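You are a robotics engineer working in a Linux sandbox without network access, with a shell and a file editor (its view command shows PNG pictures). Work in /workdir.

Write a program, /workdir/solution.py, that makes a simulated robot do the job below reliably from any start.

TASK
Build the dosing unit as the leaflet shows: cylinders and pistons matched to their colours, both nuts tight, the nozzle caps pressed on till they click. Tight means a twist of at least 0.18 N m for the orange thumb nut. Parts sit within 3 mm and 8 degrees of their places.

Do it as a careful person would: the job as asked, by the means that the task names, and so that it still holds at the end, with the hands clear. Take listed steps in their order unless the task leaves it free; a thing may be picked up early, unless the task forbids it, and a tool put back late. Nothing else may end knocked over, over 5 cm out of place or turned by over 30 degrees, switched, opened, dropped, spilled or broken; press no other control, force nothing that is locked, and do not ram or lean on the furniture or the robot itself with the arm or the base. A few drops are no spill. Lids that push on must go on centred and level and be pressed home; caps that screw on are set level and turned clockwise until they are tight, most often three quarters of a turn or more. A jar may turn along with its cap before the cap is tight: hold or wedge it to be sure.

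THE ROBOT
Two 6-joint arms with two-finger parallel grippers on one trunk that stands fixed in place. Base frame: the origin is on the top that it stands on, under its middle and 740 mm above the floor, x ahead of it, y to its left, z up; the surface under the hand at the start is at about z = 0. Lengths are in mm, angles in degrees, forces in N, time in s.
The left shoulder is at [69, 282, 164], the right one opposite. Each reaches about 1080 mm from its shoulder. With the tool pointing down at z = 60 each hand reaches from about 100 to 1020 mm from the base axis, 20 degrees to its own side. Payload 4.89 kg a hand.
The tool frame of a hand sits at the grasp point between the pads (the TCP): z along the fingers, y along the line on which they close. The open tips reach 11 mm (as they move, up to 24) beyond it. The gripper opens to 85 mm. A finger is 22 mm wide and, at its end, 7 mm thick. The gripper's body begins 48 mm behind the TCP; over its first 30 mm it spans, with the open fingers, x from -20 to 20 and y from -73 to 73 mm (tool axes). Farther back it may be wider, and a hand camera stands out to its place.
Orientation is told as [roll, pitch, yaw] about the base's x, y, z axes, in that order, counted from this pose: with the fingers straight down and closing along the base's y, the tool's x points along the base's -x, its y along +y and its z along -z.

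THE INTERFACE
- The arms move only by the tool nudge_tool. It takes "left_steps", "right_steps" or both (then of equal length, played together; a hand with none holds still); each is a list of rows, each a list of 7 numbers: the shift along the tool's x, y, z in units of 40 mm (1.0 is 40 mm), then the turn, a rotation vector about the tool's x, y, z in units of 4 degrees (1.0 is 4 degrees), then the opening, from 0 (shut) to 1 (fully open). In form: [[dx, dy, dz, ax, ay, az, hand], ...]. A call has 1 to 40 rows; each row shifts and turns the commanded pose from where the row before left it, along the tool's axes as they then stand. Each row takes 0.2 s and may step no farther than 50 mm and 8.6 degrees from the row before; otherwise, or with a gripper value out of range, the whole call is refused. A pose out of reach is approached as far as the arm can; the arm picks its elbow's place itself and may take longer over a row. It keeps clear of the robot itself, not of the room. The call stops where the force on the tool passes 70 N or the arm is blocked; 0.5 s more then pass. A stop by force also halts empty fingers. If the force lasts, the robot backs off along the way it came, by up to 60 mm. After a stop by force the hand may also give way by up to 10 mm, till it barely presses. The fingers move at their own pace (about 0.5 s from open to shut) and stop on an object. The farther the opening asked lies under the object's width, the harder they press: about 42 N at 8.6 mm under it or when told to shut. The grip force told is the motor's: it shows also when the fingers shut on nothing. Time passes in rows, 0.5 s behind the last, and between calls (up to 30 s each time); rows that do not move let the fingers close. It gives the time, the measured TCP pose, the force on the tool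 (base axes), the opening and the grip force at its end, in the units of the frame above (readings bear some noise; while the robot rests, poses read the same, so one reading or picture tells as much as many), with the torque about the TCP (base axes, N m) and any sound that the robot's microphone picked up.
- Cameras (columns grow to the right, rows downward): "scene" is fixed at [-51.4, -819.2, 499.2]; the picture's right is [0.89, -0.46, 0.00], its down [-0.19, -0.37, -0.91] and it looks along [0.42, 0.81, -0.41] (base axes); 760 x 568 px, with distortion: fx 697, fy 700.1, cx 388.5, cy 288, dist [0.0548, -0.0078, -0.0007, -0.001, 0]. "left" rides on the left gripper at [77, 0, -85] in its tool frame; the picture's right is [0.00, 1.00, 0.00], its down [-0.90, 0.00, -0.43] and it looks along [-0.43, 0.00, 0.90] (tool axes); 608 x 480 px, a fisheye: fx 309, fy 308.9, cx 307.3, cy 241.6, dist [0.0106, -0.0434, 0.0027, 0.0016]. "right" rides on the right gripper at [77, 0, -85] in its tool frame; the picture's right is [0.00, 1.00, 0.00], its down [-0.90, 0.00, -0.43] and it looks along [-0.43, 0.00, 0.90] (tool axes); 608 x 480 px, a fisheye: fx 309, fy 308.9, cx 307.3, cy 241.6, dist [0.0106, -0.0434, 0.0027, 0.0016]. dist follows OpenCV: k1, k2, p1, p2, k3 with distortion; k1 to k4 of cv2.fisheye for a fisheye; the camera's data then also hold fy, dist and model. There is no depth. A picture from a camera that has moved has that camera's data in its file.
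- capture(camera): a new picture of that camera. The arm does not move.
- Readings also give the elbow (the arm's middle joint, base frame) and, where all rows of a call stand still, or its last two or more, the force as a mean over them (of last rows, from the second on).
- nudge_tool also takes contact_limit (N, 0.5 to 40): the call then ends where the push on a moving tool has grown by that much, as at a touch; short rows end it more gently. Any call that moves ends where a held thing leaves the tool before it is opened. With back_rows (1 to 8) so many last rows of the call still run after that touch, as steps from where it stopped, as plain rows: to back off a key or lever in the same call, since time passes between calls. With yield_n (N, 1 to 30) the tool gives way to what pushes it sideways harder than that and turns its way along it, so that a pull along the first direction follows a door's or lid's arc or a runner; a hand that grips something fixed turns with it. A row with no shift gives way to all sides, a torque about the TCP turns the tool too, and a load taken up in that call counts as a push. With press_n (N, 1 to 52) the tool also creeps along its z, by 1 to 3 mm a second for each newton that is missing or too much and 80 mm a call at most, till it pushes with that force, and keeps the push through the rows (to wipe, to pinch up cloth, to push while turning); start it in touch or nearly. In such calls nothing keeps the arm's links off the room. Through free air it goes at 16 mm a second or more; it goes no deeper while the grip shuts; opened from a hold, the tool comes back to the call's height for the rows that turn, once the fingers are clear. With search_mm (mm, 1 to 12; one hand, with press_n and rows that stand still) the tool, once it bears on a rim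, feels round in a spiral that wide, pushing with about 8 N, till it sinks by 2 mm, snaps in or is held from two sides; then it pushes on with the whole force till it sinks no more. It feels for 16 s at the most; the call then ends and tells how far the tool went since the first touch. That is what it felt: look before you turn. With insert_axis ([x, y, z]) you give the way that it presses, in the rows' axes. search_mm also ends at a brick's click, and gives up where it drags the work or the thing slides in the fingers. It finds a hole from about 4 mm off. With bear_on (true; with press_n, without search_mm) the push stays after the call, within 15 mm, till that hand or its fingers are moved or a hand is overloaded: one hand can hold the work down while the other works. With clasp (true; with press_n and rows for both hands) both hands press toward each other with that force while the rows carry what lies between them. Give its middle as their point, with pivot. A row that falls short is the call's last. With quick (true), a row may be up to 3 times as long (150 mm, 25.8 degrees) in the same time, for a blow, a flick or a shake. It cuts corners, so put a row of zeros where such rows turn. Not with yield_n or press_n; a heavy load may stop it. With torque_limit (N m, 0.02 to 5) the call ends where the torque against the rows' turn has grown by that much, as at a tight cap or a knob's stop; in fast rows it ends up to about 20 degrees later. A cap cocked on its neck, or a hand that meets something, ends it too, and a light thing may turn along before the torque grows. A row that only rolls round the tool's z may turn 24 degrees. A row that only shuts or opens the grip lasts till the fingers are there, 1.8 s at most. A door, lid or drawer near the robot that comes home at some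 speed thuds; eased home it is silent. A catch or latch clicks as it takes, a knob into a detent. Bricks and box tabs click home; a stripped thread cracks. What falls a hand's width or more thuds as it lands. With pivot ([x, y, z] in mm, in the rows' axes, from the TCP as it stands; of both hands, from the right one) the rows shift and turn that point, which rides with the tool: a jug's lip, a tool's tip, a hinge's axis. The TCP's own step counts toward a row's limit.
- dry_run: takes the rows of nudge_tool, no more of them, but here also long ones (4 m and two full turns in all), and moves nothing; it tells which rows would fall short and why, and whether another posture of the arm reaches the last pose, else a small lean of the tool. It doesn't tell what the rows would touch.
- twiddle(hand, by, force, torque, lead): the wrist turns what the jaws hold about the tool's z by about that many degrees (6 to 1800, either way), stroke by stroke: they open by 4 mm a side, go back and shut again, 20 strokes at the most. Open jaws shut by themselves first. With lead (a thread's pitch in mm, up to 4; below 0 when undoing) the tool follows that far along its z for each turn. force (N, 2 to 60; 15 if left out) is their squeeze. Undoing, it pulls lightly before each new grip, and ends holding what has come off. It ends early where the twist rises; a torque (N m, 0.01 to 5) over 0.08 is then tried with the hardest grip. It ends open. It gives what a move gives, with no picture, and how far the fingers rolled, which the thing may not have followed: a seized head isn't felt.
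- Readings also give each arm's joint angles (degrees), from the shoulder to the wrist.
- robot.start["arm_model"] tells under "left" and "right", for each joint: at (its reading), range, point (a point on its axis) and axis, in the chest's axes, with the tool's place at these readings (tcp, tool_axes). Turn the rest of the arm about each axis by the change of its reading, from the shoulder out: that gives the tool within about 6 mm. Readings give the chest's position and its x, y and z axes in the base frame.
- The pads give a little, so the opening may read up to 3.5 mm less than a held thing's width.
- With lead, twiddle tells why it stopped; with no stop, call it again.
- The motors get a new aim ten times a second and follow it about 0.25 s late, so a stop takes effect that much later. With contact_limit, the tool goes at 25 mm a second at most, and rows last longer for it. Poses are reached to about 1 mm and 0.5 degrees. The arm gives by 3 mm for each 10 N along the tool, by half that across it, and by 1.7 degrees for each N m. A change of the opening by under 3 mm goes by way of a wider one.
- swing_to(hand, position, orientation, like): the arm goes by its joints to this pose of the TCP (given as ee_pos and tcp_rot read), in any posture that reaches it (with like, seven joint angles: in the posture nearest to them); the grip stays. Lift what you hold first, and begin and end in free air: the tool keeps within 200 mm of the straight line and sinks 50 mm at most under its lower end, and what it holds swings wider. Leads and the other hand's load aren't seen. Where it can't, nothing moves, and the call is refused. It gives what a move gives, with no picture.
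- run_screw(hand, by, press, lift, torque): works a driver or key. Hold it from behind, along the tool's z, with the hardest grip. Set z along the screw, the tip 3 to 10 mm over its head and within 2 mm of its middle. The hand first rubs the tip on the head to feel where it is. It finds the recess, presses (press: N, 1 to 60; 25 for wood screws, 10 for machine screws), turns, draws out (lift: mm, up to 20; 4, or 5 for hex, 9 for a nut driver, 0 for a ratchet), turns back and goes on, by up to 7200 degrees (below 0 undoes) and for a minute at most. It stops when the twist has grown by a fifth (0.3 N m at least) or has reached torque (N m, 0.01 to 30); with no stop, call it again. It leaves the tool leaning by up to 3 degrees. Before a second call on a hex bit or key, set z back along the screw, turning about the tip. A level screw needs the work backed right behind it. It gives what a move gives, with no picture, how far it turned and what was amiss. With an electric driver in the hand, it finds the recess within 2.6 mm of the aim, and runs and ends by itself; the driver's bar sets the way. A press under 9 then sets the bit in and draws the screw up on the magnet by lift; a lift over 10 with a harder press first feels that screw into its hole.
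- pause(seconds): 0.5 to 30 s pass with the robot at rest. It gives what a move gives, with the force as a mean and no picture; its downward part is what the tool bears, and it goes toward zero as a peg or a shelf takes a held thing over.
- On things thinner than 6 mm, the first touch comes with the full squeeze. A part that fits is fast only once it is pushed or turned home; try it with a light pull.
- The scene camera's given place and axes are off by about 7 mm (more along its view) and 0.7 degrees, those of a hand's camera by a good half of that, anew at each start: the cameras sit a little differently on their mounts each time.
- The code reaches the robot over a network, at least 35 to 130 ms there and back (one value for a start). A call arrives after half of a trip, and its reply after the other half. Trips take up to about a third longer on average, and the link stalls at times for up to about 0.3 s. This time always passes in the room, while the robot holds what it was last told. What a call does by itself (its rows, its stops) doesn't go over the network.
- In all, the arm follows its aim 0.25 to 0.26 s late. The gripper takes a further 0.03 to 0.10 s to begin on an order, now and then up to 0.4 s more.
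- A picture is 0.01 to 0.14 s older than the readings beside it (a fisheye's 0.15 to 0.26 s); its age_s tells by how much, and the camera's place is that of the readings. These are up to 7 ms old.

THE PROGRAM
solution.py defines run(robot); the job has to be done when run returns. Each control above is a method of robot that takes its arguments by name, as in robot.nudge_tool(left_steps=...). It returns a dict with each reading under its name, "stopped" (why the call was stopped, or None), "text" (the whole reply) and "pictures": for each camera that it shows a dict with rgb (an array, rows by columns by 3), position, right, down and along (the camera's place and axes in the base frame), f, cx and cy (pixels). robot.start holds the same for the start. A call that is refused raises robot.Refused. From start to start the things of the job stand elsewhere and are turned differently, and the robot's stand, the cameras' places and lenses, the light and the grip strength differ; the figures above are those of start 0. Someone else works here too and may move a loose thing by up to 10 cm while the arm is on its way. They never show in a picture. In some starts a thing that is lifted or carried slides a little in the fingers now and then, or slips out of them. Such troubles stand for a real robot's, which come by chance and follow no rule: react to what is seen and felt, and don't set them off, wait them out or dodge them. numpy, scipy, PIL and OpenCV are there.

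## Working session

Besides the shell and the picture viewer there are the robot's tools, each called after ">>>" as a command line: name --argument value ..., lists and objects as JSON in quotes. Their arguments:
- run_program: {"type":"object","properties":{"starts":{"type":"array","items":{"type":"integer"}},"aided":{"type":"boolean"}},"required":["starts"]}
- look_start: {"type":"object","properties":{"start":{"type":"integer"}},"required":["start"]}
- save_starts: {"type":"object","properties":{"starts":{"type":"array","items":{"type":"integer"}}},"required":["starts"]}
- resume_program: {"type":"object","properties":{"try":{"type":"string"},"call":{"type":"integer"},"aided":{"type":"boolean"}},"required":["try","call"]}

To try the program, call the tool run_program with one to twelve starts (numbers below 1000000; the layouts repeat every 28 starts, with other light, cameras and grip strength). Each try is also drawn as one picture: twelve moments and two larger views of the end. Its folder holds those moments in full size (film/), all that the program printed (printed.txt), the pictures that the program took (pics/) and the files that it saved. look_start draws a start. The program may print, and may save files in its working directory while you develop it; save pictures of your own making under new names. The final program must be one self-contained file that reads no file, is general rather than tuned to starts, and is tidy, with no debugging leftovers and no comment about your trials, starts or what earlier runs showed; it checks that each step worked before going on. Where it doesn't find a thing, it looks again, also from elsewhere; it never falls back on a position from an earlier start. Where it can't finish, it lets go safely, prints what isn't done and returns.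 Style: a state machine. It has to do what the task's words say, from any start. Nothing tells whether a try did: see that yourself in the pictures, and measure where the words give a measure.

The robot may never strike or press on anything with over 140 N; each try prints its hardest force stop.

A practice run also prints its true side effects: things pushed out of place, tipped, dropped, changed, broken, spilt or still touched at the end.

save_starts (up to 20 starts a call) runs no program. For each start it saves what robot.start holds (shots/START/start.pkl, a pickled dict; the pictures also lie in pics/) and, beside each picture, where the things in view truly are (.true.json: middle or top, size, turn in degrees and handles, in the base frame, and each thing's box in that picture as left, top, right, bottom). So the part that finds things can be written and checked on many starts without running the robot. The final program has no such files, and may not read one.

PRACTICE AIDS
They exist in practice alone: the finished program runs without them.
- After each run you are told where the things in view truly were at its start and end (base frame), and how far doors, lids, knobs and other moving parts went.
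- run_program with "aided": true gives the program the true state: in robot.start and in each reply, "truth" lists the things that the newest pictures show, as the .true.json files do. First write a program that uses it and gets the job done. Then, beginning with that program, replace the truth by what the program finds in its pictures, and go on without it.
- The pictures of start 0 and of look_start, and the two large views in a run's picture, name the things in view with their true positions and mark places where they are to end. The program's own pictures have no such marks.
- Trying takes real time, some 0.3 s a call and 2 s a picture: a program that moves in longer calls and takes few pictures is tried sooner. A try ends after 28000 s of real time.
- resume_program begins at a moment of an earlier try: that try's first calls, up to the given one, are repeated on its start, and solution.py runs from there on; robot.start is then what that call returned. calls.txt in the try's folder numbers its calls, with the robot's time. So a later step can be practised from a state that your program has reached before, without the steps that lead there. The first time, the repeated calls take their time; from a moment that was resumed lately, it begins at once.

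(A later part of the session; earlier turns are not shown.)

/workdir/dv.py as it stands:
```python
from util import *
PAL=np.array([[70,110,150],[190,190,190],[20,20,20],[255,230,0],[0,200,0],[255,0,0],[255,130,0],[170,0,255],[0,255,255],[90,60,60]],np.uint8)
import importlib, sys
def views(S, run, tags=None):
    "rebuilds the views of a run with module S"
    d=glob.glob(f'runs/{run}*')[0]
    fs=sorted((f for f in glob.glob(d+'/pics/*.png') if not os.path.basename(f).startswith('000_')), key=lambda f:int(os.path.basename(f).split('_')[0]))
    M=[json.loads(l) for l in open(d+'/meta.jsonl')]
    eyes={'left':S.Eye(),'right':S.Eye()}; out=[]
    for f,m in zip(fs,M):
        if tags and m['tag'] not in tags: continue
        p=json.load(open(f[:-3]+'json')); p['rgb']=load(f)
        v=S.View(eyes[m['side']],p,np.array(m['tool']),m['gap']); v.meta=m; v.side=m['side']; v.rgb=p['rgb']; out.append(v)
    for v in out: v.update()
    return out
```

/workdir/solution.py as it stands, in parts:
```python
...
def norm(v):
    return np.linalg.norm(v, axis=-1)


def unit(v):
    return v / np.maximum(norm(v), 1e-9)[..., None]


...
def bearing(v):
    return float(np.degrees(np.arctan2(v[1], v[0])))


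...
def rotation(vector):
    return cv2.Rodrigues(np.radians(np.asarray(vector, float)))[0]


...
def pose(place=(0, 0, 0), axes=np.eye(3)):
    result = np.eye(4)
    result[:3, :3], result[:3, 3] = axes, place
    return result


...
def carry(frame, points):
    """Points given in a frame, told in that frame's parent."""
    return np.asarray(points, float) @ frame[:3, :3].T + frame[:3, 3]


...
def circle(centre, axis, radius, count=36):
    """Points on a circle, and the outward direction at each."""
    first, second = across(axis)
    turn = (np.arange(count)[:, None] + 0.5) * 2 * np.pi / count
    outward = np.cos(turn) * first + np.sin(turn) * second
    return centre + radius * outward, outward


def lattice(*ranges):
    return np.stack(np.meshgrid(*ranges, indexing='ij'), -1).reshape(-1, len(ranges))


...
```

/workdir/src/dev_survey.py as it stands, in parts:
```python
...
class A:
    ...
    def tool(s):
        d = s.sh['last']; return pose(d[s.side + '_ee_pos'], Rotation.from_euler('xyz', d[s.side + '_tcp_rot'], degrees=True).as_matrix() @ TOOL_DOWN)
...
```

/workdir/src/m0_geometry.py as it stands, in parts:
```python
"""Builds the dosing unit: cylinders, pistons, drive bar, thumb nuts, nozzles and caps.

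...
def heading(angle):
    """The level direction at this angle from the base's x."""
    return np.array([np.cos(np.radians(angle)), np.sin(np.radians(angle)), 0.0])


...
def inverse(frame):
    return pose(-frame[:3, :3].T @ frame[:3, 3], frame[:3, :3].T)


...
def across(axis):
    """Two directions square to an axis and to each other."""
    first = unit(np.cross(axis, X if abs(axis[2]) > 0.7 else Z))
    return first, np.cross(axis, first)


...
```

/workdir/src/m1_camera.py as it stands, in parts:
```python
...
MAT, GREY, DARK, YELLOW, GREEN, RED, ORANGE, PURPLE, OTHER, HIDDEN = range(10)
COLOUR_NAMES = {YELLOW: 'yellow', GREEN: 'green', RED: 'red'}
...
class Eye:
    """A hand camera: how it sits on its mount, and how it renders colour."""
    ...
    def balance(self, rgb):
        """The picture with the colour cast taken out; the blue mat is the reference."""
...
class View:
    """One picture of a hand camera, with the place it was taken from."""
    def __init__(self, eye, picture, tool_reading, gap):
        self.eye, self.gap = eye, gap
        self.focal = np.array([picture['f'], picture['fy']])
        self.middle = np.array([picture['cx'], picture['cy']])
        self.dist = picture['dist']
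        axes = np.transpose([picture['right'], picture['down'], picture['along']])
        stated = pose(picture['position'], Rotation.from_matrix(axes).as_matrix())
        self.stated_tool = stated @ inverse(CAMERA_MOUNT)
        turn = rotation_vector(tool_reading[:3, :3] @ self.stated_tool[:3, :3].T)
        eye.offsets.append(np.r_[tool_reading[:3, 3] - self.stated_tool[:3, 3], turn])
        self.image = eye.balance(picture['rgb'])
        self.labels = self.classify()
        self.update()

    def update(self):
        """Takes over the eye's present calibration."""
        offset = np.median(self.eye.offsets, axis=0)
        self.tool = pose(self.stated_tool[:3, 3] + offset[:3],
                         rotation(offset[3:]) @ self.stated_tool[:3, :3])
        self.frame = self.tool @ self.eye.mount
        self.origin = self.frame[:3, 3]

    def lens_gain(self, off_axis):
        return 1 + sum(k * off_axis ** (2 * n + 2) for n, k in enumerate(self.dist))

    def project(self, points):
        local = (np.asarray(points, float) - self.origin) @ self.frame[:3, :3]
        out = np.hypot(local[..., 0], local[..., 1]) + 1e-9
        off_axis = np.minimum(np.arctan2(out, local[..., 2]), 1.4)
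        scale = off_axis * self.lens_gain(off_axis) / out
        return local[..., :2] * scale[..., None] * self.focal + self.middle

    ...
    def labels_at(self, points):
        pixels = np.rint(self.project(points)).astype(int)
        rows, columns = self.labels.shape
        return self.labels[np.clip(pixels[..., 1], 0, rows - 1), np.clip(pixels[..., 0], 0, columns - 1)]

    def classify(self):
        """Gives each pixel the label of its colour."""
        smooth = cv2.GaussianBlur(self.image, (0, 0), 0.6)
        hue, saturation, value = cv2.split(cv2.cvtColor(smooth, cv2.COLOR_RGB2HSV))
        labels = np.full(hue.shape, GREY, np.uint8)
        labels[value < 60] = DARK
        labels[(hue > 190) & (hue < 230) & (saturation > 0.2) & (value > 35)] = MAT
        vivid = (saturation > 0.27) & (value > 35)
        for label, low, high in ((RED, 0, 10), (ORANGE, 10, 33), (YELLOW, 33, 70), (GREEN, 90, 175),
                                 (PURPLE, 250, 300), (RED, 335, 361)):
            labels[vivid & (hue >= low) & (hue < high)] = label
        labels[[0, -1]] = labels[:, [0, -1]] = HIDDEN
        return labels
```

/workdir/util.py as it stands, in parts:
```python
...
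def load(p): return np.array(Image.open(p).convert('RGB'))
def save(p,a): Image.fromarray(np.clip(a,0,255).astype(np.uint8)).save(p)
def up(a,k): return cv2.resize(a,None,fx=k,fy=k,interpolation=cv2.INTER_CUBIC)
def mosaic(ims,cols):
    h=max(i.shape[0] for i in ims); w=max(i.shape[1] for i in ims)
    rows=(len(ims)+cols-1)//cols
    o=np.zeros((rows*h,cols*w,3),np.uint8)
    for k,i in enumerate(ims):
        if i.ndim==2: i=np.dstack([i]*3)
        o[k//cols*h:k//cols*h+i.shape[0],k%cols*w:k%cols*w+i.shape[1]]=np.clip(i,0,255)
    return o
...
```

View /workdir/v/a.png

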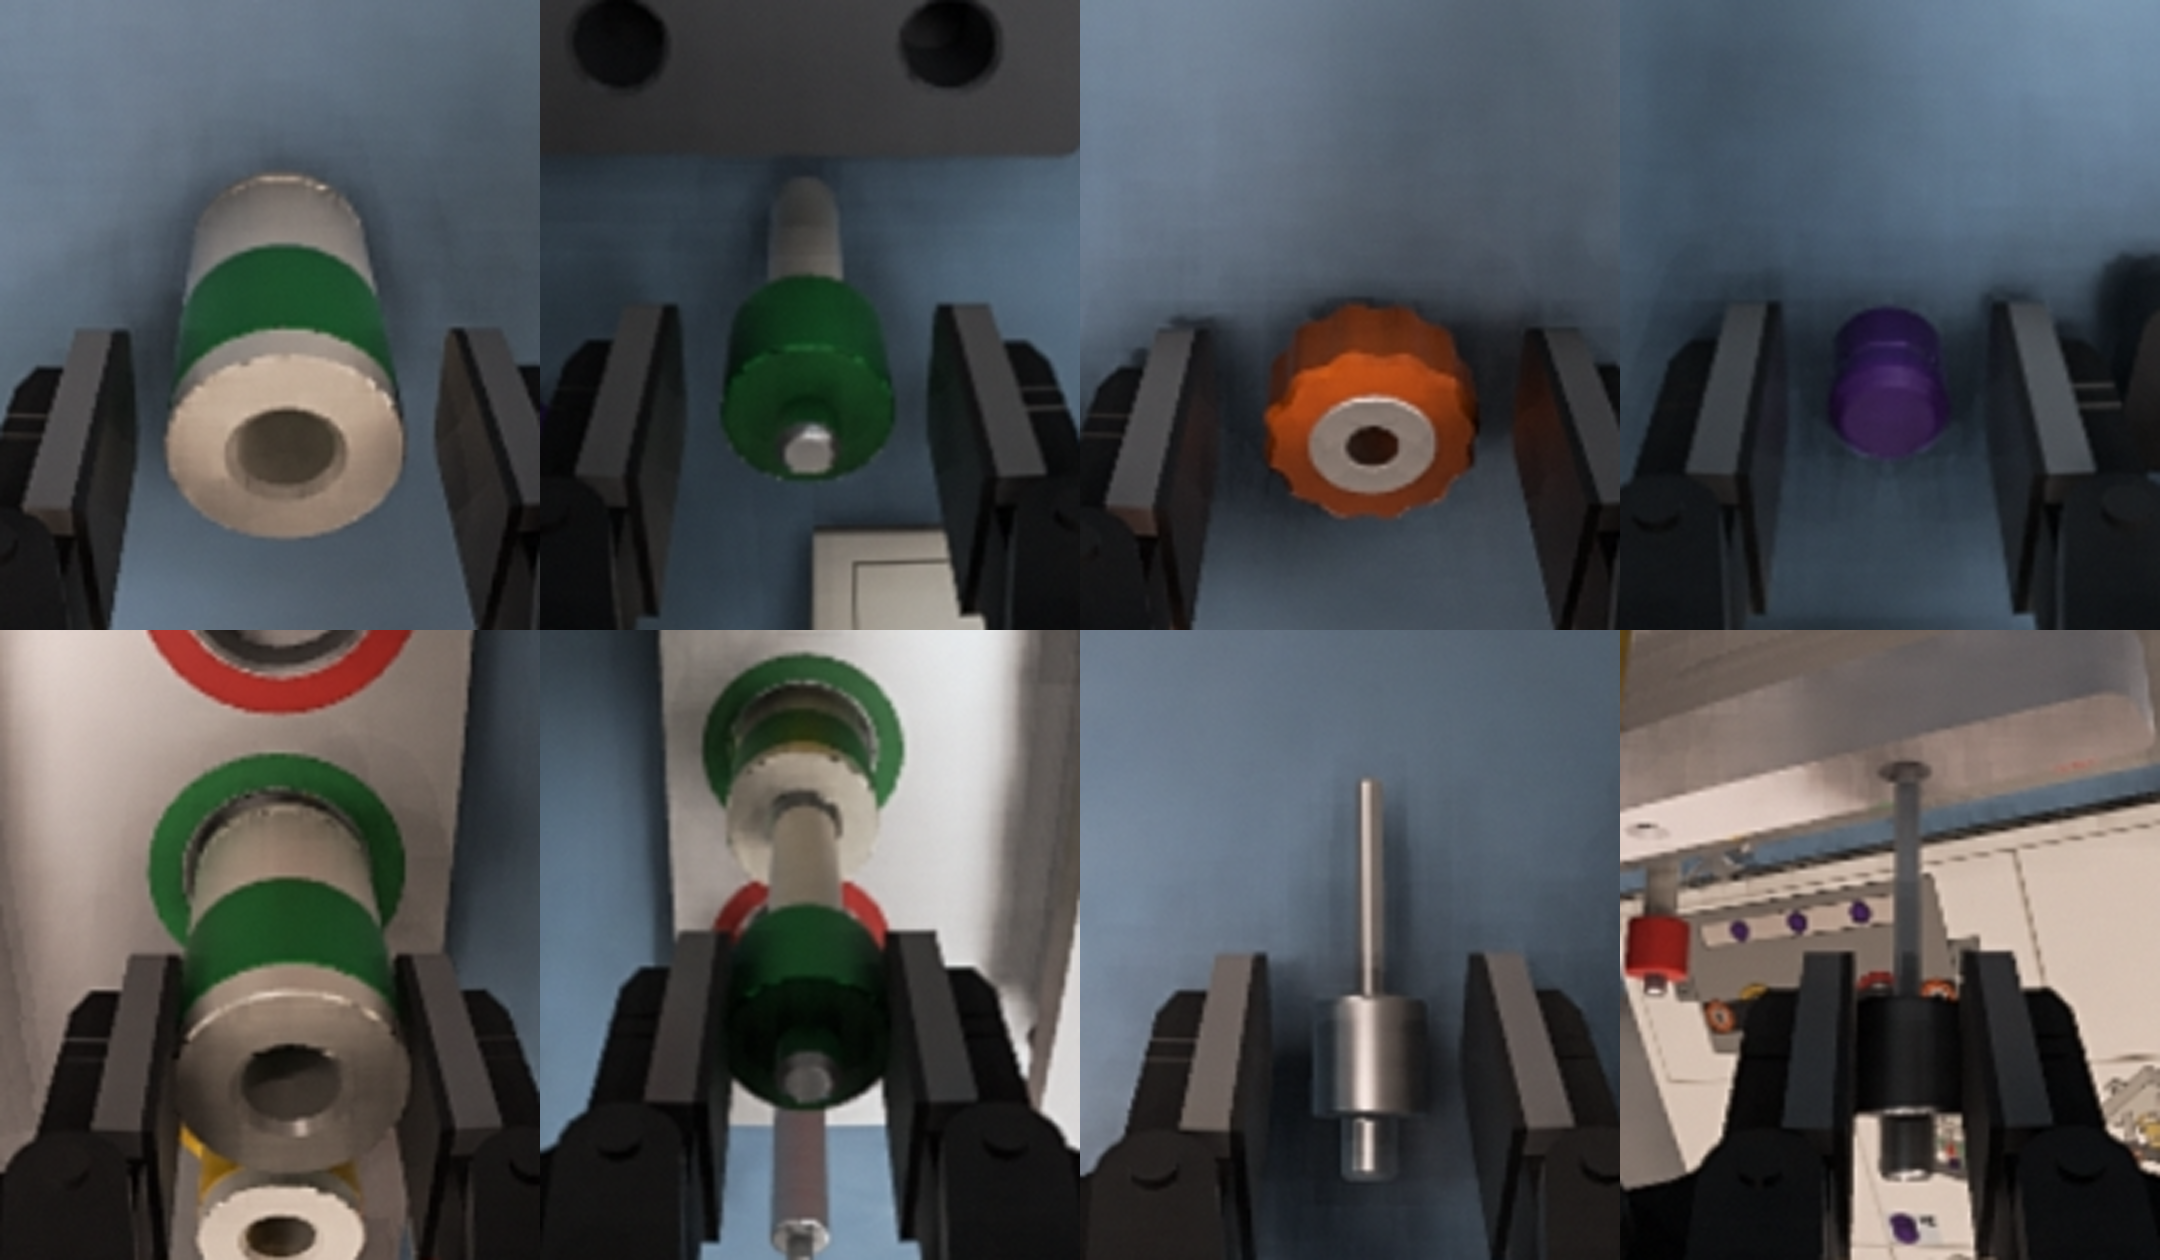

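```bash
cd /workdir && cat > src/m2_edges.py <<'EOF'


# ---------------------------------------------------------------- fitting models to edges

def snap_to_edges(view, points, tangents, reach):
    """Finds the picture's edge within reach pixels across each point of a model's outline.

    Gives the edges' pixels, the directions across them and a weight for each.
    """
    pixels = view.project(points)
    along = unit(view.project(points + 0.1 * tangents) - pixels)
    normals = np.stack([-along[:, 1], along[:, 0]], 1)
    steps = np.arange(-reach - 1, reach + 1.01, 0.25)
    strips = (pixels[:, None] + steps[:, None] * normals[:, None]).astype(np.float32)
    shades = cv2.remap(view.shades, strips[..., 0], strips[..., 1], cv2.INTER_CUBIC,
                       borderMode=cv2.BORDER_REPLICATE)
    slope = norm(shades[:, 4:] - shades[:, :-4])
    steps = steps[3:-3]
    before, here, after = slope[:, :-2], slope[:, 1:-1], slope[:, 2:]
    peaks = np.sqrt(here) * (here >= before) * (here >= after) * np.exp(-0.7 * (steps / reach) ** 2)
    best = np.arange(len(points)), peaks.argmax(1)
    bend = np.minimum(before[best] - 2 * here[best] + after[best], -1e-6)
    offsets = steps[best[1]] + 0.125 * np.clip((before[best] - after[best]) / bend, -2, 2)
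    weights = np.clip(here[best] / 0.45 - 0.2, 0, 1) * (peaks[best] > 0)
    weights *= view.labels_at(points) != HIDDEN
    return pixels + offsets[:, None] * normals, normals, weights


def fit_edges(views, outline, locate, start, doubt, reaches):
    """Adjusts some numbers till a rigid model's outline lies on the edges in the views.

    outline(view, frame) gives the points and tangents that show, in the model's frame, and
    locate(numbers) gives that frame. doubt tells how far each number may stray from its start.
    Gives the numbers, and the share of the outline that found its edge.
    """
    start = np.asarray(start, float)
    numbers, share = start, 0.0
    for reach in reaches:
        frame, found = locate(numbers), []
        for view in views:
            points, tangents = outline(view, frame)
            shown = view.labels_at(carry(frame, points)) != HIDDEN
            if shown.any():
                edges = snap_to_edges(view, carry(frame, points[shown]), tangents[shown] @ frame[:3, :3].T, reach)
                found.append((view, points[shown], *edges))
        if not found:
            break

        def misses(trial):
            frame = locate(trial)
            return np.concatenate([((view.project(carry(frame, points)) - edges) * normals).sum(1)
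                                   for view, points, edges, normals, _ in found])

        weights = np.concatenate([item[-1] for item in found])
        slack = max(0.5, reach / 4)

        def residuals(trial):
            miss = misses(trial) / slack
            return np.r_[np.sign(miss) * np.sqrt(weights * np.log1p(miss ** 2)), (trial - start) / doubt]

        numbers = least_squares(residuals, numbers, x_scale=np.minimum(doubt, 3), diff_step=None,
                                xtol=1e-4, max_nfev=15).x
        share = float(np.mean((np.abs(misses(numbers)) < 0.8) * (weights > 0.15)))
    return numbers, share


# ---------------------------------------------------------------- the unit's base

PITCH, PLATE_TOP, RING_RADIUS = 54.0, 28.0, 23.35
POST_Y, POST_TOP, STUD_TOP = 98.0, 87.0, 104.0
RAIL_X, RAIL_TOP, RAIL_MOUTH = -68.0, 66.0, 3.7


def level_frame(x, y, z, yaw):
    return pose((x, y, z), rotation(Z * yaw))


def ring_outline(view, frame):
    rims = [circle(np.array([0, slot * PITCH, PLATE_TOP]), Z, RING_RADIUS) for slot in (-1, 0, 1)]
    points, outward = (np.concatenate(part) for part in zip(*rims))
    painted = np.isin(view.labels_at(carry(frame, points - 3 * outward)), list(COLOUR_NAMES))
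    return points[painted], np.cross(Z, outward[painted])


def find_rings(view):
    """The base's x, y, z and yaw and each colour's slot, if its three rings show in the view."""
    xs, ys = np.arange(120, 760, 2.0), np.arange(-440, 440, 2.0)
    cells = lattice(xs, ys, [PLATE_TOP])
    labels = view.labels_at(cells).reshape(len(xs), len(ys))
    radius = 2 * np.hypot(*np.mgrid[-14:15, -14:15])
    ring = (radius > 17.5) & (radius < 23)
    beside = (radius < 15) | ((radius > 25) & (radius < 28))
    pattern = ring / ring.sum() - beside / beside.sum()
    centres = {}
    for colour in COLOUR_NAMES:
        match = cv2.filter2D((labels == colour).astype(np.float32), -1, pattern)
        if match.max() < 0.45:
            return None
        centres[colour] = cells[match.argmax()]
    first, middle, last = sorted(centres, key=lambda colour: centres[colour][1])
    step = (centres[last] - centres[first]) / 2
    if abs(norm(step) - PITCH) > 5 or norm(centres[first] + step - centres[middle]) > 5:
        return None
    return np.r_[centres[middle][:2], 0, bearing(step) - 90], {first: -1, middle: 0, last: 1}


def calibrate(eye, views):
    """Finds how a camera sits on its mount from its views of the rings.

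    Gives the base's frame as this arm sees it and each colour's slot, or None.
    """
    edges, slots, start = [], None, None
    for view in views:
        view.update()
        rings = find_rings(view)
        if rings is None:
            continue
        start, slots = rings
        numbers, share = fit_edges([view], ring_outline, lambda n: level_frame(*n), start, [20, 20, 20, 5], (4, 2))
        frame = level_frame(*numbers)
        points, tangents = ring_outline(view, frame)
        if share > 0.6 and len(points) > 50:
            edges.append((view, points, *snap_to_edges(view, carry(frame, points), tangents @ frame[:3, :3].T, 1.5)))
    if len(edges) < 4:
        return None

    def residuals(numbers):
        eye.correction = numbers[:6]
        misses = []
        for view, points, pixels, normals, weights in edges:
            view.frame = view.tool @ eye.mount
            misses.append(((view.project(carry(level_frame(*numbers[6:]), points)) - pixels) * normals).sum(1) * weights)
        return np.r_[np.concatenate(misses), numbers[8] / 0.4]

    numbers = least_squares(residuals, np.r_[eye.correction, start]).x
    fit = least_squares(residuals, numbers, loss='soft_l1', f_scale=0.3)
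    spread = np.median(np.abs(residuals(fit.x)))
    print(len(edges), fit.x, spread)  # DEV
    return (level_frame(*fit.x[6:]), slots) if spread < 0.5 else None
EOF
python3 - <<'EOF'
import re
s=open('/workdir/src/m1_camera.py').read()
s=s.replace("""        self.frame = self.tool @ self.eye.mount
        self.origin = self.frame[:3, 3]
""","""        self.frame = self.tool @ self.eye.mount

    @property
    def origin(self):
        return self.frame[:3, 3]
""")
s=s.replace("""        self.labels = self.classify()
""","""        self.shades = np.sqrt(cv2.GaussianBlur(self.image, (0, 0), 0.6) + 4)
        self.labels = self.classify()
""")
open('/workdir/src/m1_camera.py','w').write(s)
EOF
cat > build.py <<'EOF'
import sys,glob,re
mods=sorted(glob.glob('src/m*.py'))
def text(extra=(),dev=True):
    s=''.join(open(f).read() for f in mods+list(extra))
    if not dev: s=''.join(l for l in s.splitlines(True) if '# DEV' not in l)
    return s
if __name__=='__main__':
    a=sys.argv[1:]
    if a and a[0]=='final': open('solution.py','w').write(text(dev=False))
    elif a and a[0]=='lib': open('S.py','w').write(text(['src/dev_log.py']))
    else: open('solution.py','w').write(text(['src/dev_log.py']+a))
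EOF
cat > src/dev_log.py <<'EOF'


import json, time, os
np.set_printoptions(precision=2, suppress=True, linewidth=200)
LOG = {}
def log(*a):
    if os.path.basename(os.getcwd()) == 'workdir': return print(*a)
    if 'f' not in LOG: LOG['f'] = open('log.txt', 'w')
    print(*a, file=LOG['f'], flush=True)
EOF
python3 build.py lib; cat > t_c.py <<'EOF'
import S,time
from dv import *
for run in sorted(glob.glob('runs/012*')):
    V=views(S,run[5:]); t=time.time()
    for side in ('left','right'):
        W=[v for v in V if v.side==side]
        r=S.calibrate(W[0].eye,W)
    print(run,time.time()-t)
EOF
python3 t_c.py
```

```text
10 [  3.27   3.21  -0.22  -0.6    0.21   0.26 324.99  39.89   0.23   0.02] 0.2601948289359677
9 [  1.23  -1.14  -3.95  -0.09   0.45  -0.26 324.88  39.8    0.29   0.02] 0.20702569459329995
runs/012_start2802 0.8100948333740234
9 [ -5.36   3.19   5.54  -0.17  -0.25   0.17 425.02 -60.14   0.85  -0.02] 0.25205510732377967
9 [  1.49   3.88  -0.73  -0.23  -0.47   0.28 425.02 -60.11   0.37  -0.05] 0.21268219884013867
runs/012_start2805 0.7139396667480469
10 [ -1.49   3.52   1.27  -0.46  -0.48  -0.03 325.04  39.83  -0.07  -0.01] 0.21249332953696504
8 [ -1.92  -0.18  -2.56  -0.17  -0.14  -0.17 324.85  39.77   0.11   0.02] 0.2974731934913304
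runs/012_start2808 0.6732943058013916
9 [  -5.61    4.49  -11.16   -0.02    0.11   -0.08  374.53 -110.15    1.05   -0.03] 0.18730346277064847
10 [   2.93   -2.56   -1.09   -0.37    0.33   -0.14  374.98 -109.9     0.04    0.05] 0.29773042838040764
runs/012_start2813 0.8355653285980225
9 [  4.46  -0.84  -4.4   -0.11   0.09   0.05 424.99  39.83   0.22   0.03] 0.17032506981848103
9 [  2.38   1.46  -6.22   0.24  -0.18   0.39 424.98  39.91   0.16   0.03] 0.20838283855766657
runs/012_start2825 0.8383805751800537
9 [   0.77    1.18   -3.63    0.11    0.17    0.14  374.95 -110.04   -0.01   -0.09] 0.2067522044123507
10 [  -2.88    2.67    1.17   -0.06   -0.12   -0.06  374.93 -110.08    0.01   -0.04] 0.18678483473290394
runs/012_start2827 0.7579529285430908
```

```bash
cd /workdir && cat > t_c2.py <<'EOF'
import S,time
from S import *
from dv import *
def cal(eye,views,mode):
    edges=[]
    for view in views:
        view.update(); rings=find_rings(view)
        if rings is None: continue
        start,slots=rings
        numbers, share = fit_edges([view], ring_outline, lambda n: level_frame(*n), start, [20, 20, 20, 5], (4, 2))
        frame = level_frame(*numbers); points, tangents = ring_outline(view, frame)
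        if share > 0.6 and len(points) > 50:
            edges.append((view, points, *snap_to_edges(view, carry(frame, points), tangents @ frame[:3, :3].T, 1.5)))
    f0=views[0].focal.copy(); m0=views[0].middle.copy()
    def res(n,per=False):
        eye.correction=n[:6]; m=[]
        for view,points,pixels,normals,weights in edges:
            view.frame=view.tool@eye.mount; view.focal=f0*(1+n[14]/100); view.middle=m0+n[15:17]
            slot=np.rint(points[:,1]/54).astype(int); out=unit((points-slot[:,None]*54*Y)*[1,1,0])
            m.append((((view.project(carry(level_frame(*n[6:10]),points+out*n[13]))-pixels)*normals).sum(1)+n[10:13][slot+1])*weights)
        if per: return m
        return np.r_[np.concatenate(m),n[8]/3,n[14:]*(100 if mode==0 else .01)]
    n=least_squares(res,np.r_[eye.correction,start,np.zeros(7)]).x
    n=least_squares(res,n,loss='soft_l1',f_scale=.3).x
    print(n,'%.3f'%np.median(np.abs(res(n))), np.array([np.median(np.abs(m)) for m in res(n,1)]) if mode==0 else '')
    for v in views: v.focal=f0; v.middle=m0
for run in sorted(glob.glob('runs/012*')):
    V=views(S,run[5:]); t=time.time()
    for side in ('left','right'):
        W=[v for v in V if v.side==side]
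        cal(W[0].eye,W,0); cal(W[0].eye,W,1)
EOF
python3 t_c2.py
```

```text
[  3.52   3.54   0.51  -0.52   0.16   0.25 324.93  39.87   0.37  -0.    -0.11  -0.08  -0.19  -0.15  -0.     0.     0.  ] 0.183 [0.18 0.16 0.14 0.23 0.19 0.2  0.16 0.25 0.19 0.19]
[  3.38   3.45   1.05  -0.62   0.18   0.22 324.9   39.89   0.38   0.02  -0.07  -0.03  -0.14  -0.21  -0.16  -0.08   0.45] 0.184 
[  1.02  -0.98  -3.42  -0.05   0.5   -0.25 324.88  39.79   0.41   0.02  -0.22  -0.11  -0.2   -0.04  -0.    -0.     0.  ] 0.152 [0.11 0.13 0.13 0.15 0.15 0.17 0.21 0.19 0.15]
[  1.19  -1.09  -3.    -0.11   0.54  -0.23 324.89  39.78   0.4    0.01  -0.2   -0.09  -0.18  -0.07  -0.15   0.48   0.17] 0.152 
[ -5.04   3.27   6.19  -0.15  -0.32   0.15 424.98 -60.12   1.04  -0.01   0.18   0.    -0.13  -0.25  -0.     0.     0.  ] 0.188 [0.21 0.17 0.22 0.15 0.24 0.16 0.18 0.19 0.2 ]
[ -5.29   3.21   6.64  -0.2   -0.25   0.15 424.98 -60.12   1.05   0.02   0.21   0.02  -0.1   -0.28  -0.18   0.05   0.2 ] 0.186 
[  1.32   3.96  -0.34  -0.21  -0.43   0.29 425.   -60.12   0.56  -0.05  -0.25  -0.16  -0.26   0.01   0.    -0.     0.  ] 0.157 [0.19 0.09 0.13 0.14 0.17 0.16 0.26 0.14 0.22]
[  1.31   3.95  -0.52  -0.5   -0.89   0.31 424.99 -60.13   0.61  -0.07  -0.26  -0.16  -0.26   0.02   0.03  -2.42   1.53] 0.155 
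[ -1.37   3.67   1.81  -0.41  -0.5   -0.04 325.01  39.82  -0.09  -0.02  -0.14  -0.09  -0.17  -0.06  -0.     0.     0.  ] 0.171 [0.21 0.14 0.12 0.22 0.16 0.16 0.2  0.18 0.22 0.15]
[ -1.71   3.41   2.39  -0.61  -0.15  -0.01 324.99  39.85   0.04  -0.    -0.08  -0.03  -0.11  -0.12  -0.26   1.47   0.68] 0.161 
[ -2.27   0.21  -1.34  -0.05  -0.06  -0.13 324.83  39.77   0.18  -0.01  -0.34  -0.24  -0.35  -0.09   0.    -0.     0.  ] 0.173 [0.19 0.14 0.12 0.24 0.18 0.16 0.16 0.22]
[ -2.66   0.39  -2.39  -0.38  -0.11  -0.07 324.83  39.79   0.14  -0.05  -0.39  -0.27  -0.4   -0.03   0.36  -0.74   2.01] 0.154 
[  -5.37    4.62  -10.74    0.      0.06   -0.09  374.52 -110.12    1.23   -0.04    0.06    0.02   -0.08   -0.16   -0.     -0.      0.  ] 0.148 [0.16 0.18 0.11 0.15 0.18 0.13 0.15 0.17 0.17]
[  -5.71    4.55   -9.87   -0.12   -0.23   -0.16  374.53 -110.12    1.18    0.04    0.09    0.04   -0.06   -0.19   -0.29   -1.98    0.6 ] 0.147 
[   2.79   -2.41   -0.47   -0.33    0.36   -0.13  374.96 -109.91    0.15    0.05   -0.47   -0.35   -0.47    0.13   -0.     -0.      0.  ] 0.172 [0.13 0.16 0.14 0.18 0.14 0.23 0.2  0.19 0.19 0.2 ]
[   2.98   -2.6     0.27   -0.86    0.05   -0.08  374.95 -109.96    0.31   -0.01   -0.41   -0.29   -0.41    0.05   -0.29   -1.37    2.51] 0.167 
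[  4.53  -0.78  -4.18  -0.11   0.07   0.05 424.99  39.83   0.35   0.03  -0.1   -0.08  -0.17  -0.    -0.     0.    -0.  ] 0.156 [0.16 0.16 0.15 0.17 0.14 0.18 0.15 0.12 0.17]
[  4.24  -0.93  -3.34  -0.1    0.4    0.07 424.97  39.85   0.39   0.03  -0.06  -0.03  -0.11  -0.06  -0.28   1.39  -0.22] 0.142 
[  2.07   1.52  -5.6    0.26  -0.11   0.4  424.96  39.9    0.31   0.04  -0.13  -0.04  -0.13  -0.13   0.     0.     0.  ] 0.156 [0.14 0.12 0.15 0.15 0.19 0.14 0.19 0.16 0.16]
[  1.75   1.65  -6.35   0.13  -0.06   0.45 424.98  39.91   0.31   0.02  -0.16  -0.08  -0.17  -0.09   0.25  -0.13   0.87] 0.146 
[   1.      1.31   -2.99    0.15    0.12    0.12  374.95 -110.04    0.04   -0.09    0.14    0.07   -0.05   -0.24   -0.      0.      0.  ] 0.176 [0.17 0.17 0.15 0.24 0.2  0.16 0.15 0.18 0.15]
[   0.19    1.18   -1.46    0.05   -0.11    0.04  374.91 -110.03    0.08    0.01    0.19    0.1    -0.01   -0.29   -0.59   -2.27    0.39] 0.151 
[  -2.99    2.75    1.55   -0.03   -0.1    -0.05  374.91 -110.08    0.08   -0.04   -0.24   -0.14   -0.2     0.02    0.     -0.      0.  ] 0.158 [0.22 0.13 0.14 0.16 0.14 0.23 0.18 0.14 0.13 0.16]
[  -3.02    2.72    1.11   -0.47   -0.53   -0.05  374.91 -110.11    0.06   -0.06   -0.29   -0.19   -0.24    0.07    0.12   -2.33    2.33] 0.149 
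```

```bash
cd /workdir && python3 - <<'EOF'
s=open('src/m1_camera.py').read()
s=s.replace("""        self.image = eye.balance(picture['rgb'])
        self.shades = np.sqrt(cv2.GaussianBlur(self.image, (0, 0), 0.6) + 4)
""","""        self.image = cv2.GaussianBlur(eye.balance(picture['rgb']), (0, 0), 0.6)
""").replace("""        smooth = cv2.GaussianBlur(self.image, (0, 0), 0.6)
""","").replace("cv2.cvtColor(smooth,","cv2.cvtColor(self.image,")
open('src/m1_camera.py','w').write(s)
s=open('src/m2_edges.py').read()
s=s.replace("view.shades","view.image").replace("slope = norm(shades[:, 4:] - shades[:, :-4])","slope = norm(shades[:, 4:] - shades[:, :-4]) / np.sqrt(shades.mean((1, 2)).clip(0) + 5)[:, None]").replace("here[best] / 0.45 - 0.2","here[best] / 0.9 - 0.2")
s=s.replace("54.0, 28.0, 23.35","54.0, 28.2, 23.25")
s=s.replace("""            misses.append(((view.project(carry(level_frame(*numbers[6:]), points)) - pixels) * normals).sum(1) * weights)
        return np.r_[np.concatenate(misses), numbers[8] / 0.4]

    numbers = least_squares(residuals, np.r_[eye.correction, start]).x""","""            miss = view.project(carry(level_frame(x, y, 0, yaw), points)) - pixels
            misses.append(((miss * normals).sum(1) + swell) * weights)
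        return np.concatenate(misses)

    numbers = least_squares(residuals, np.r_[eye.correction, start[[0, 1, 3]], 0]).x""").replace("""        eye.correction = numbers[:6]
        misses = []""","""        eye.correction, (x, y, yaw, swell) = numbers[:6], numbers[6:]
        misses = []""").replace("level_frame(*fit.x[6:])","level_frame(*fit.x[6:8], 0, fit.x[8])")
open('src/m2_edges.py','w').write(s)
EOF
cat > src/m3_shapes.py <<'EOF'


# ---------------------------------------------------------------- the parts' shapes

PAINT, OUTSIDE = 10, 11  # in a shape's portrait: its own colour, and what lies round it


def axial_frame(foot, axis):
    return pose(foot, np.transpose([*across(unit(axis)), unit(axis)]))


class Shape:
    """A round part as a stack of discs (from, to, radius, label), counted from its lower end."""

    def __init__(self, name, discs, key, lying, face_rings=()):
        self.name, self.discs, self.face_rings = name, np.array(discs, float), face_rings
        self.length = self.discs[-1, 1]
        low, high, self.radius, _ = self.discs[key]
        self.key_height = (low + high) / 2  # the middle of the disc that it is known and held by
        self.lying = lying  # how steeply its axis rises when it lies on its side
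        self.portraits = [np.array(part) for part in zip(*map(self.portrait, range(0, 181, 10)))]

    def cast(self, starts, ways, shrink=0.0):
        """How far each ray goes to the shape's skin (inf if it misses), and the disc it meets."""
        low, high, radius = (self.discs[:, k, None] for k in range(3))
        square = (ways[:, :2] ** 2).sum(1) + 1e-12
        nearest = -(starts[:, :2] * ways[:, :2]).sum(1) / square
        room = nearest ** 2 - ((starts[:, :2] ** 2).sum(1) - (radius - shrink) ** 2) / square
        half = np.sqrt(np.maximum(room, 0))
        rise = np.where(np.abs(ways[:, 2]) < 1e-9, 1e-9, ways[:, 2])
        ends = (low + shrink - starts[:, 2]) / rise, (high - shrink - starts[:, 2]) / rise
        enter = np.maximum(nearest - half, np.minimum(*ends))
        leave = np.minimum(nearest + half, np.maximum(*ends))
        enter = np.where((room > 0) & (enter < leave) & (leave > 0), enter, np.inf)
        return enter.min(0), enter.argmin(0)

    def portrait(self, angle):
        """Points that show from this angle to the axis, and the labels that they should bear."""
        toward = rotation(Y * angle) @ Z
        side = np.arange(-45, 45.1, 0.5)
        grid = lattice(side, side)
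        starts = Z * self.length / 2 + grid @ [Y, np.cross(toward, Y)] + 100 * toward
        depth, disc = self.cast(starts, np.tile(-toward, (len(starts), 1)))
        hit = np.isfinite(depth).reshape(len(side), -1)
        gap, nearest = ndimage.distance_transform_edt(~hit, 0.5, return_indices=True)
        depth = depth.reshape(hit.shape)[tuple(nearest)].ravel()
        points = starts - depth[:, None] * toward
        labels = self.discs[disc, 3].astype(int)
        for height, radius, label in self.face_rings:
            labels[(np.abs(points[:, 2] - height) < 0.01) & (norm(points[:, :2]) < radius)] = label
        labels[~hit.ravel()] = OUTSIDE
        inside = np.flatnonzero(ndimage.binary_erosion(hit))
        weight = 1 / np.sqrt(np.bincount(disc[inside])[disc[inside]])
        picks = np.searchsorted(np.cumsum(weight) / weight.sum(), (np.arange(64) + 0.5) / 64)
        outside = np.flatnonzero((gap > 1.5) & (gap < 3.6))
        chosen = np.r_[inside[picks], outside[np.linspace(0, len(outside) - 1, 40).astype(int)]]
        return points[chosen] - Z * self.key_height, labels[chosen]

    def outline(self, view, frame):
        """The rims and sides that show in a view, as points and tangents in the shape's frame."""
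        eye = carry(inverse(frame), view.origin)
        rims = {(height, radius) for low, high, radius, _ in self.discs for height in (low, high)}
        points, tangents = [], []
        for height, radius in sorted(rims) + [ring[:2] for ring in self.face_rings]:
            rim, outward = circle(Z * height, Z, radius, int(8 + 2 * radius))
            points.append(rim)
            tangents.append(np.cross(Z, outward))
        for low, high, radius, _ in self.discs:
            if norm(eye[:2]) > 1.5 * radius:
                graze = np.degrees(np.arccos(radius / norm(eye[:2])))
                heights = np.arange(low + 1.5, high - 1, 2.0)[:, None]
                for turn in (graze, -graze):
                    points.append(radius * heading(bearing(eye) + turn) + heights * Z)
                    tangents.append(np.tile(Z, (len(heights), 1)))
        points, tangents = np.concatenate(points), np.concatenate(tangents)
        shows = np.isinf(self.cast(points, unit(eye - points), 0.1)[0])
        return points[shows], tangents[shows]

    def rest_height(self, axes):
        """The height of the key point over a floor that the shape touches."""
        rise = axes[..., 2, None]
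        ends = self.discs[:, :2].ravel() - self.key_height
        return (np.repeat(self.discs[:, 2], 2) * np.sqrt(np.clip(1 - rise ** 2, 0, 1)) - ends * rise).max(-1)


CYLINDER = Shape('cylinder', [(0, 26, 15, GREY), (26, 50, 15, PAINT), (50, 56, 15, GREY)], 1, 0, [(56, 7.4, GREY)])
PISTON = Shape('piston', [(0, 46, 6, GREY), (46, 62, 11, PAINT), (62, 71, 3, GREY)], 1, 6.2)
NUT = Shape('nut', [(0, 18, 13.3, PAINT)], 0, 0, [(18, 8.4, GREY), (18, 3.3, GREY)])
NOZZLE = Shape('nozzle', [(0, 34, 2, GREY), (34, 50, 8, GREY), (50, 59, 4, GREY)], 1, 0)
CAP = Shape('cap', [(0, 16, 8, PAINT)], 0, 0, [(0, 4, DARK)])
EOF
python3 build.py lib; python3 t_c.py; cat >> dv.py <<'EOF'
def oldviews(S):
    "views of the early start-0 runs, calibrated"
    eyes={'left':S.Eye(),'right':S.Eye()}
    def get(n,run='009'):
        D=pickle.load(open(glob.glob(f'runs/{run}*/{n}.pkl')[0],'rb')); s=list(D['pictures'])[0]; d=D['read']
        T=S.pose(d[s+'_ee_pos'],S.Rotation.from_euler('xyz',d[s+'_tcp_rot'],degrees=True).as_matrix()@S.TOOL_DOWN)
        v=S.View(eyes[s],D['pictures'][s],T,d[s+'_finger_gap']); v.side=s; return v
    get('g07','007'); get('g16','007')
    S.calibrate(eyes['right'],[get('g%02d'%i,'007') for i in range(6)]); S.calibrate(eyes['left'],[get('g%02d'%i,'007') for i in (10,11,12,15,13)]+[get('cyly_t'),get('cylg_h')])
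    return get
def draw(v,P,k=6,pad=10,box=None,im=None,col=(255,0,255),gain=1.):
    u=v.project(P); lo=np.maximum(u.min(0)-pad,0).astype(int); hi=(u.max(0)+pad).astype(int)
    if box is not None: lo=np.array(box[:2]); hi=np.array(box[2:])
    im=np.clip(up((v.image if im is None else im)[lo[1]:hi[1],lo[0]:hi[0]],k)*gain,0,255).astype(np.uint8).copy()
    for q in (u-lo+.5)*k-.5: cv2.circle(im,(int(q[0]*16),int(q[1]*16)),20,col,-1,cv2.LINE_AA,4)
    return im
EOF
cat > t_s.py <<'EOF'
import S
from S import *
from dv import *
get=oldviews(S); ims=[]
for sh,names,run,xy,ax in [(CYLINDER,['cylg_h','cylg_p'],'009',(452,236,0),Z),(PISTON,['pisg_h','pisg_p'],'009',(460,-323,0),Z),(NUT,['nut1_h','nut1_p'],'010',(271,162,0),Z),(CAP,['cap_h','cap_p'],'011',None,Z)]:
    V=[get(n,run) for n in names]; xy=V[1].tool[:3,3]*[1,1,0]
    loc=lambda n: axial_frame([*n,0],ax)
    n,share=fit_edges(V,sh.outline,loc,xy[:2],[5,5],(4,2,1.5)); print(sh.name,n,share,[fit_edges([v],sh.outline,loc,n,[5,5],(2,1.5)) for v in V])
    for v in V: ims.append(draw(v,carry(loc(n),sh.outline(v,loc(n))[0]),5,6,gain=1.3))
save('v/a.png',mosaic(ims[1::2]+ims[::2],4))
EOF
python3 t_s.py
```

```text
10 [  3.57   3.54   0.72  -0.5    0.15   0.24 324.92  39.86  -0.02  -0.  ] 0.15822381923992537
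9 [  0.97  -1.01  -3.03  -0.03   0.51  -0.24 324.89  39.79  -0.02   0.03] 0.15425315646266174
runs/012_start2802 0.7898433208465576
9 [ -5.05   2.94   6.89  -0.13  -0.31   0.13 425.   -60.12  -0.01   0.03] 0.17305803910264256
9 [  1.3    3.82   0.11  -0.2   -0.42   0.3  424.99 -60.1   -0.08   0.05] 0.16466476262258817
runs/012_start2805 0.7301015853881836
10 [ -1.29   3.8    1.59  -0.41  -0.52  -0.04 325.    39.82  -0.04   0.07] 0.15349751724694585
8 [ -2.23   0.29  -1.28  -0.03  -0.06  -0.12 324.83  39.79  -0.02  -0.08] 0.16482944530314825
runs/012_start2808 0.6524715423583984
9 [  -5.38    4.2    -9.84    0.02    0.07   -0.11  374.56 -110.12   -0.02    0.09] 0.15953868094088225
10 [   2.68   -2.3    -0.3    -0.3     0.38   -0.13  374.94 -109.95    0.04   -0.02] 0.17790243245447926
runs/012_start2813 0.6808826923370361
9 [  4.61  -0.86  -4.01  -0.11   0.06   0.04 424.97  39.86  -0.     0.12] 0.15548111267291975
9 [  2.1    1.5   -5.48   0.27  -0.11   0.41 424.94  39.9   -0.04   0.04] 0.14076647537175568
runs/012_start2825 0.6653413772583008
9 [   1.1     1.3    -2.97    0.14    0.1     0.11  374.95 -110.04   -0.07    0.07] 0.16207243215347464
10 [  -2.99    2.84    1.52   -0.02   -0.1    -0.06  374.89 -110.08   -0.04    0.08] 0.15379003632832333
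runs/012_start2827 0.7073314189910889
6 [  -1.02    3.69    3.5     0.1     0.33   -0.14  425.01 -110.08    0.06    0.08] 0.140951205799706
6 [  -4.22   -0.03    2.3    -0.03    0.28    0.04  424.82 -109.98   -0.02    0.16] 0.15030715887999474
cylinder [452.22 235.66] 0.7012195121951219 [(array([452.37, 235.58]), 0.8048780487804879), (array([452.07, 235.66]), 0.7134146341463414)]
piston [ 461.01 -322.48] 0.7398373983739838 [(array([ 460.93, -322.49]), 0.7372881355932204), (array([ 461.13, -322.45]), 0.734375)]
nut [270.31 162.  ] 0.6142857142857143 [(array([270.2 , 162.05]), 0.7333333333333333), (array([270.41, 161.95]), 0.5714285714285714)]
cap [ 259.13 -194.14] 0.62 [(array([ 259.11, -194.21]), 0.72), (array([ 259.11, -193.86]), 0.58)]
```

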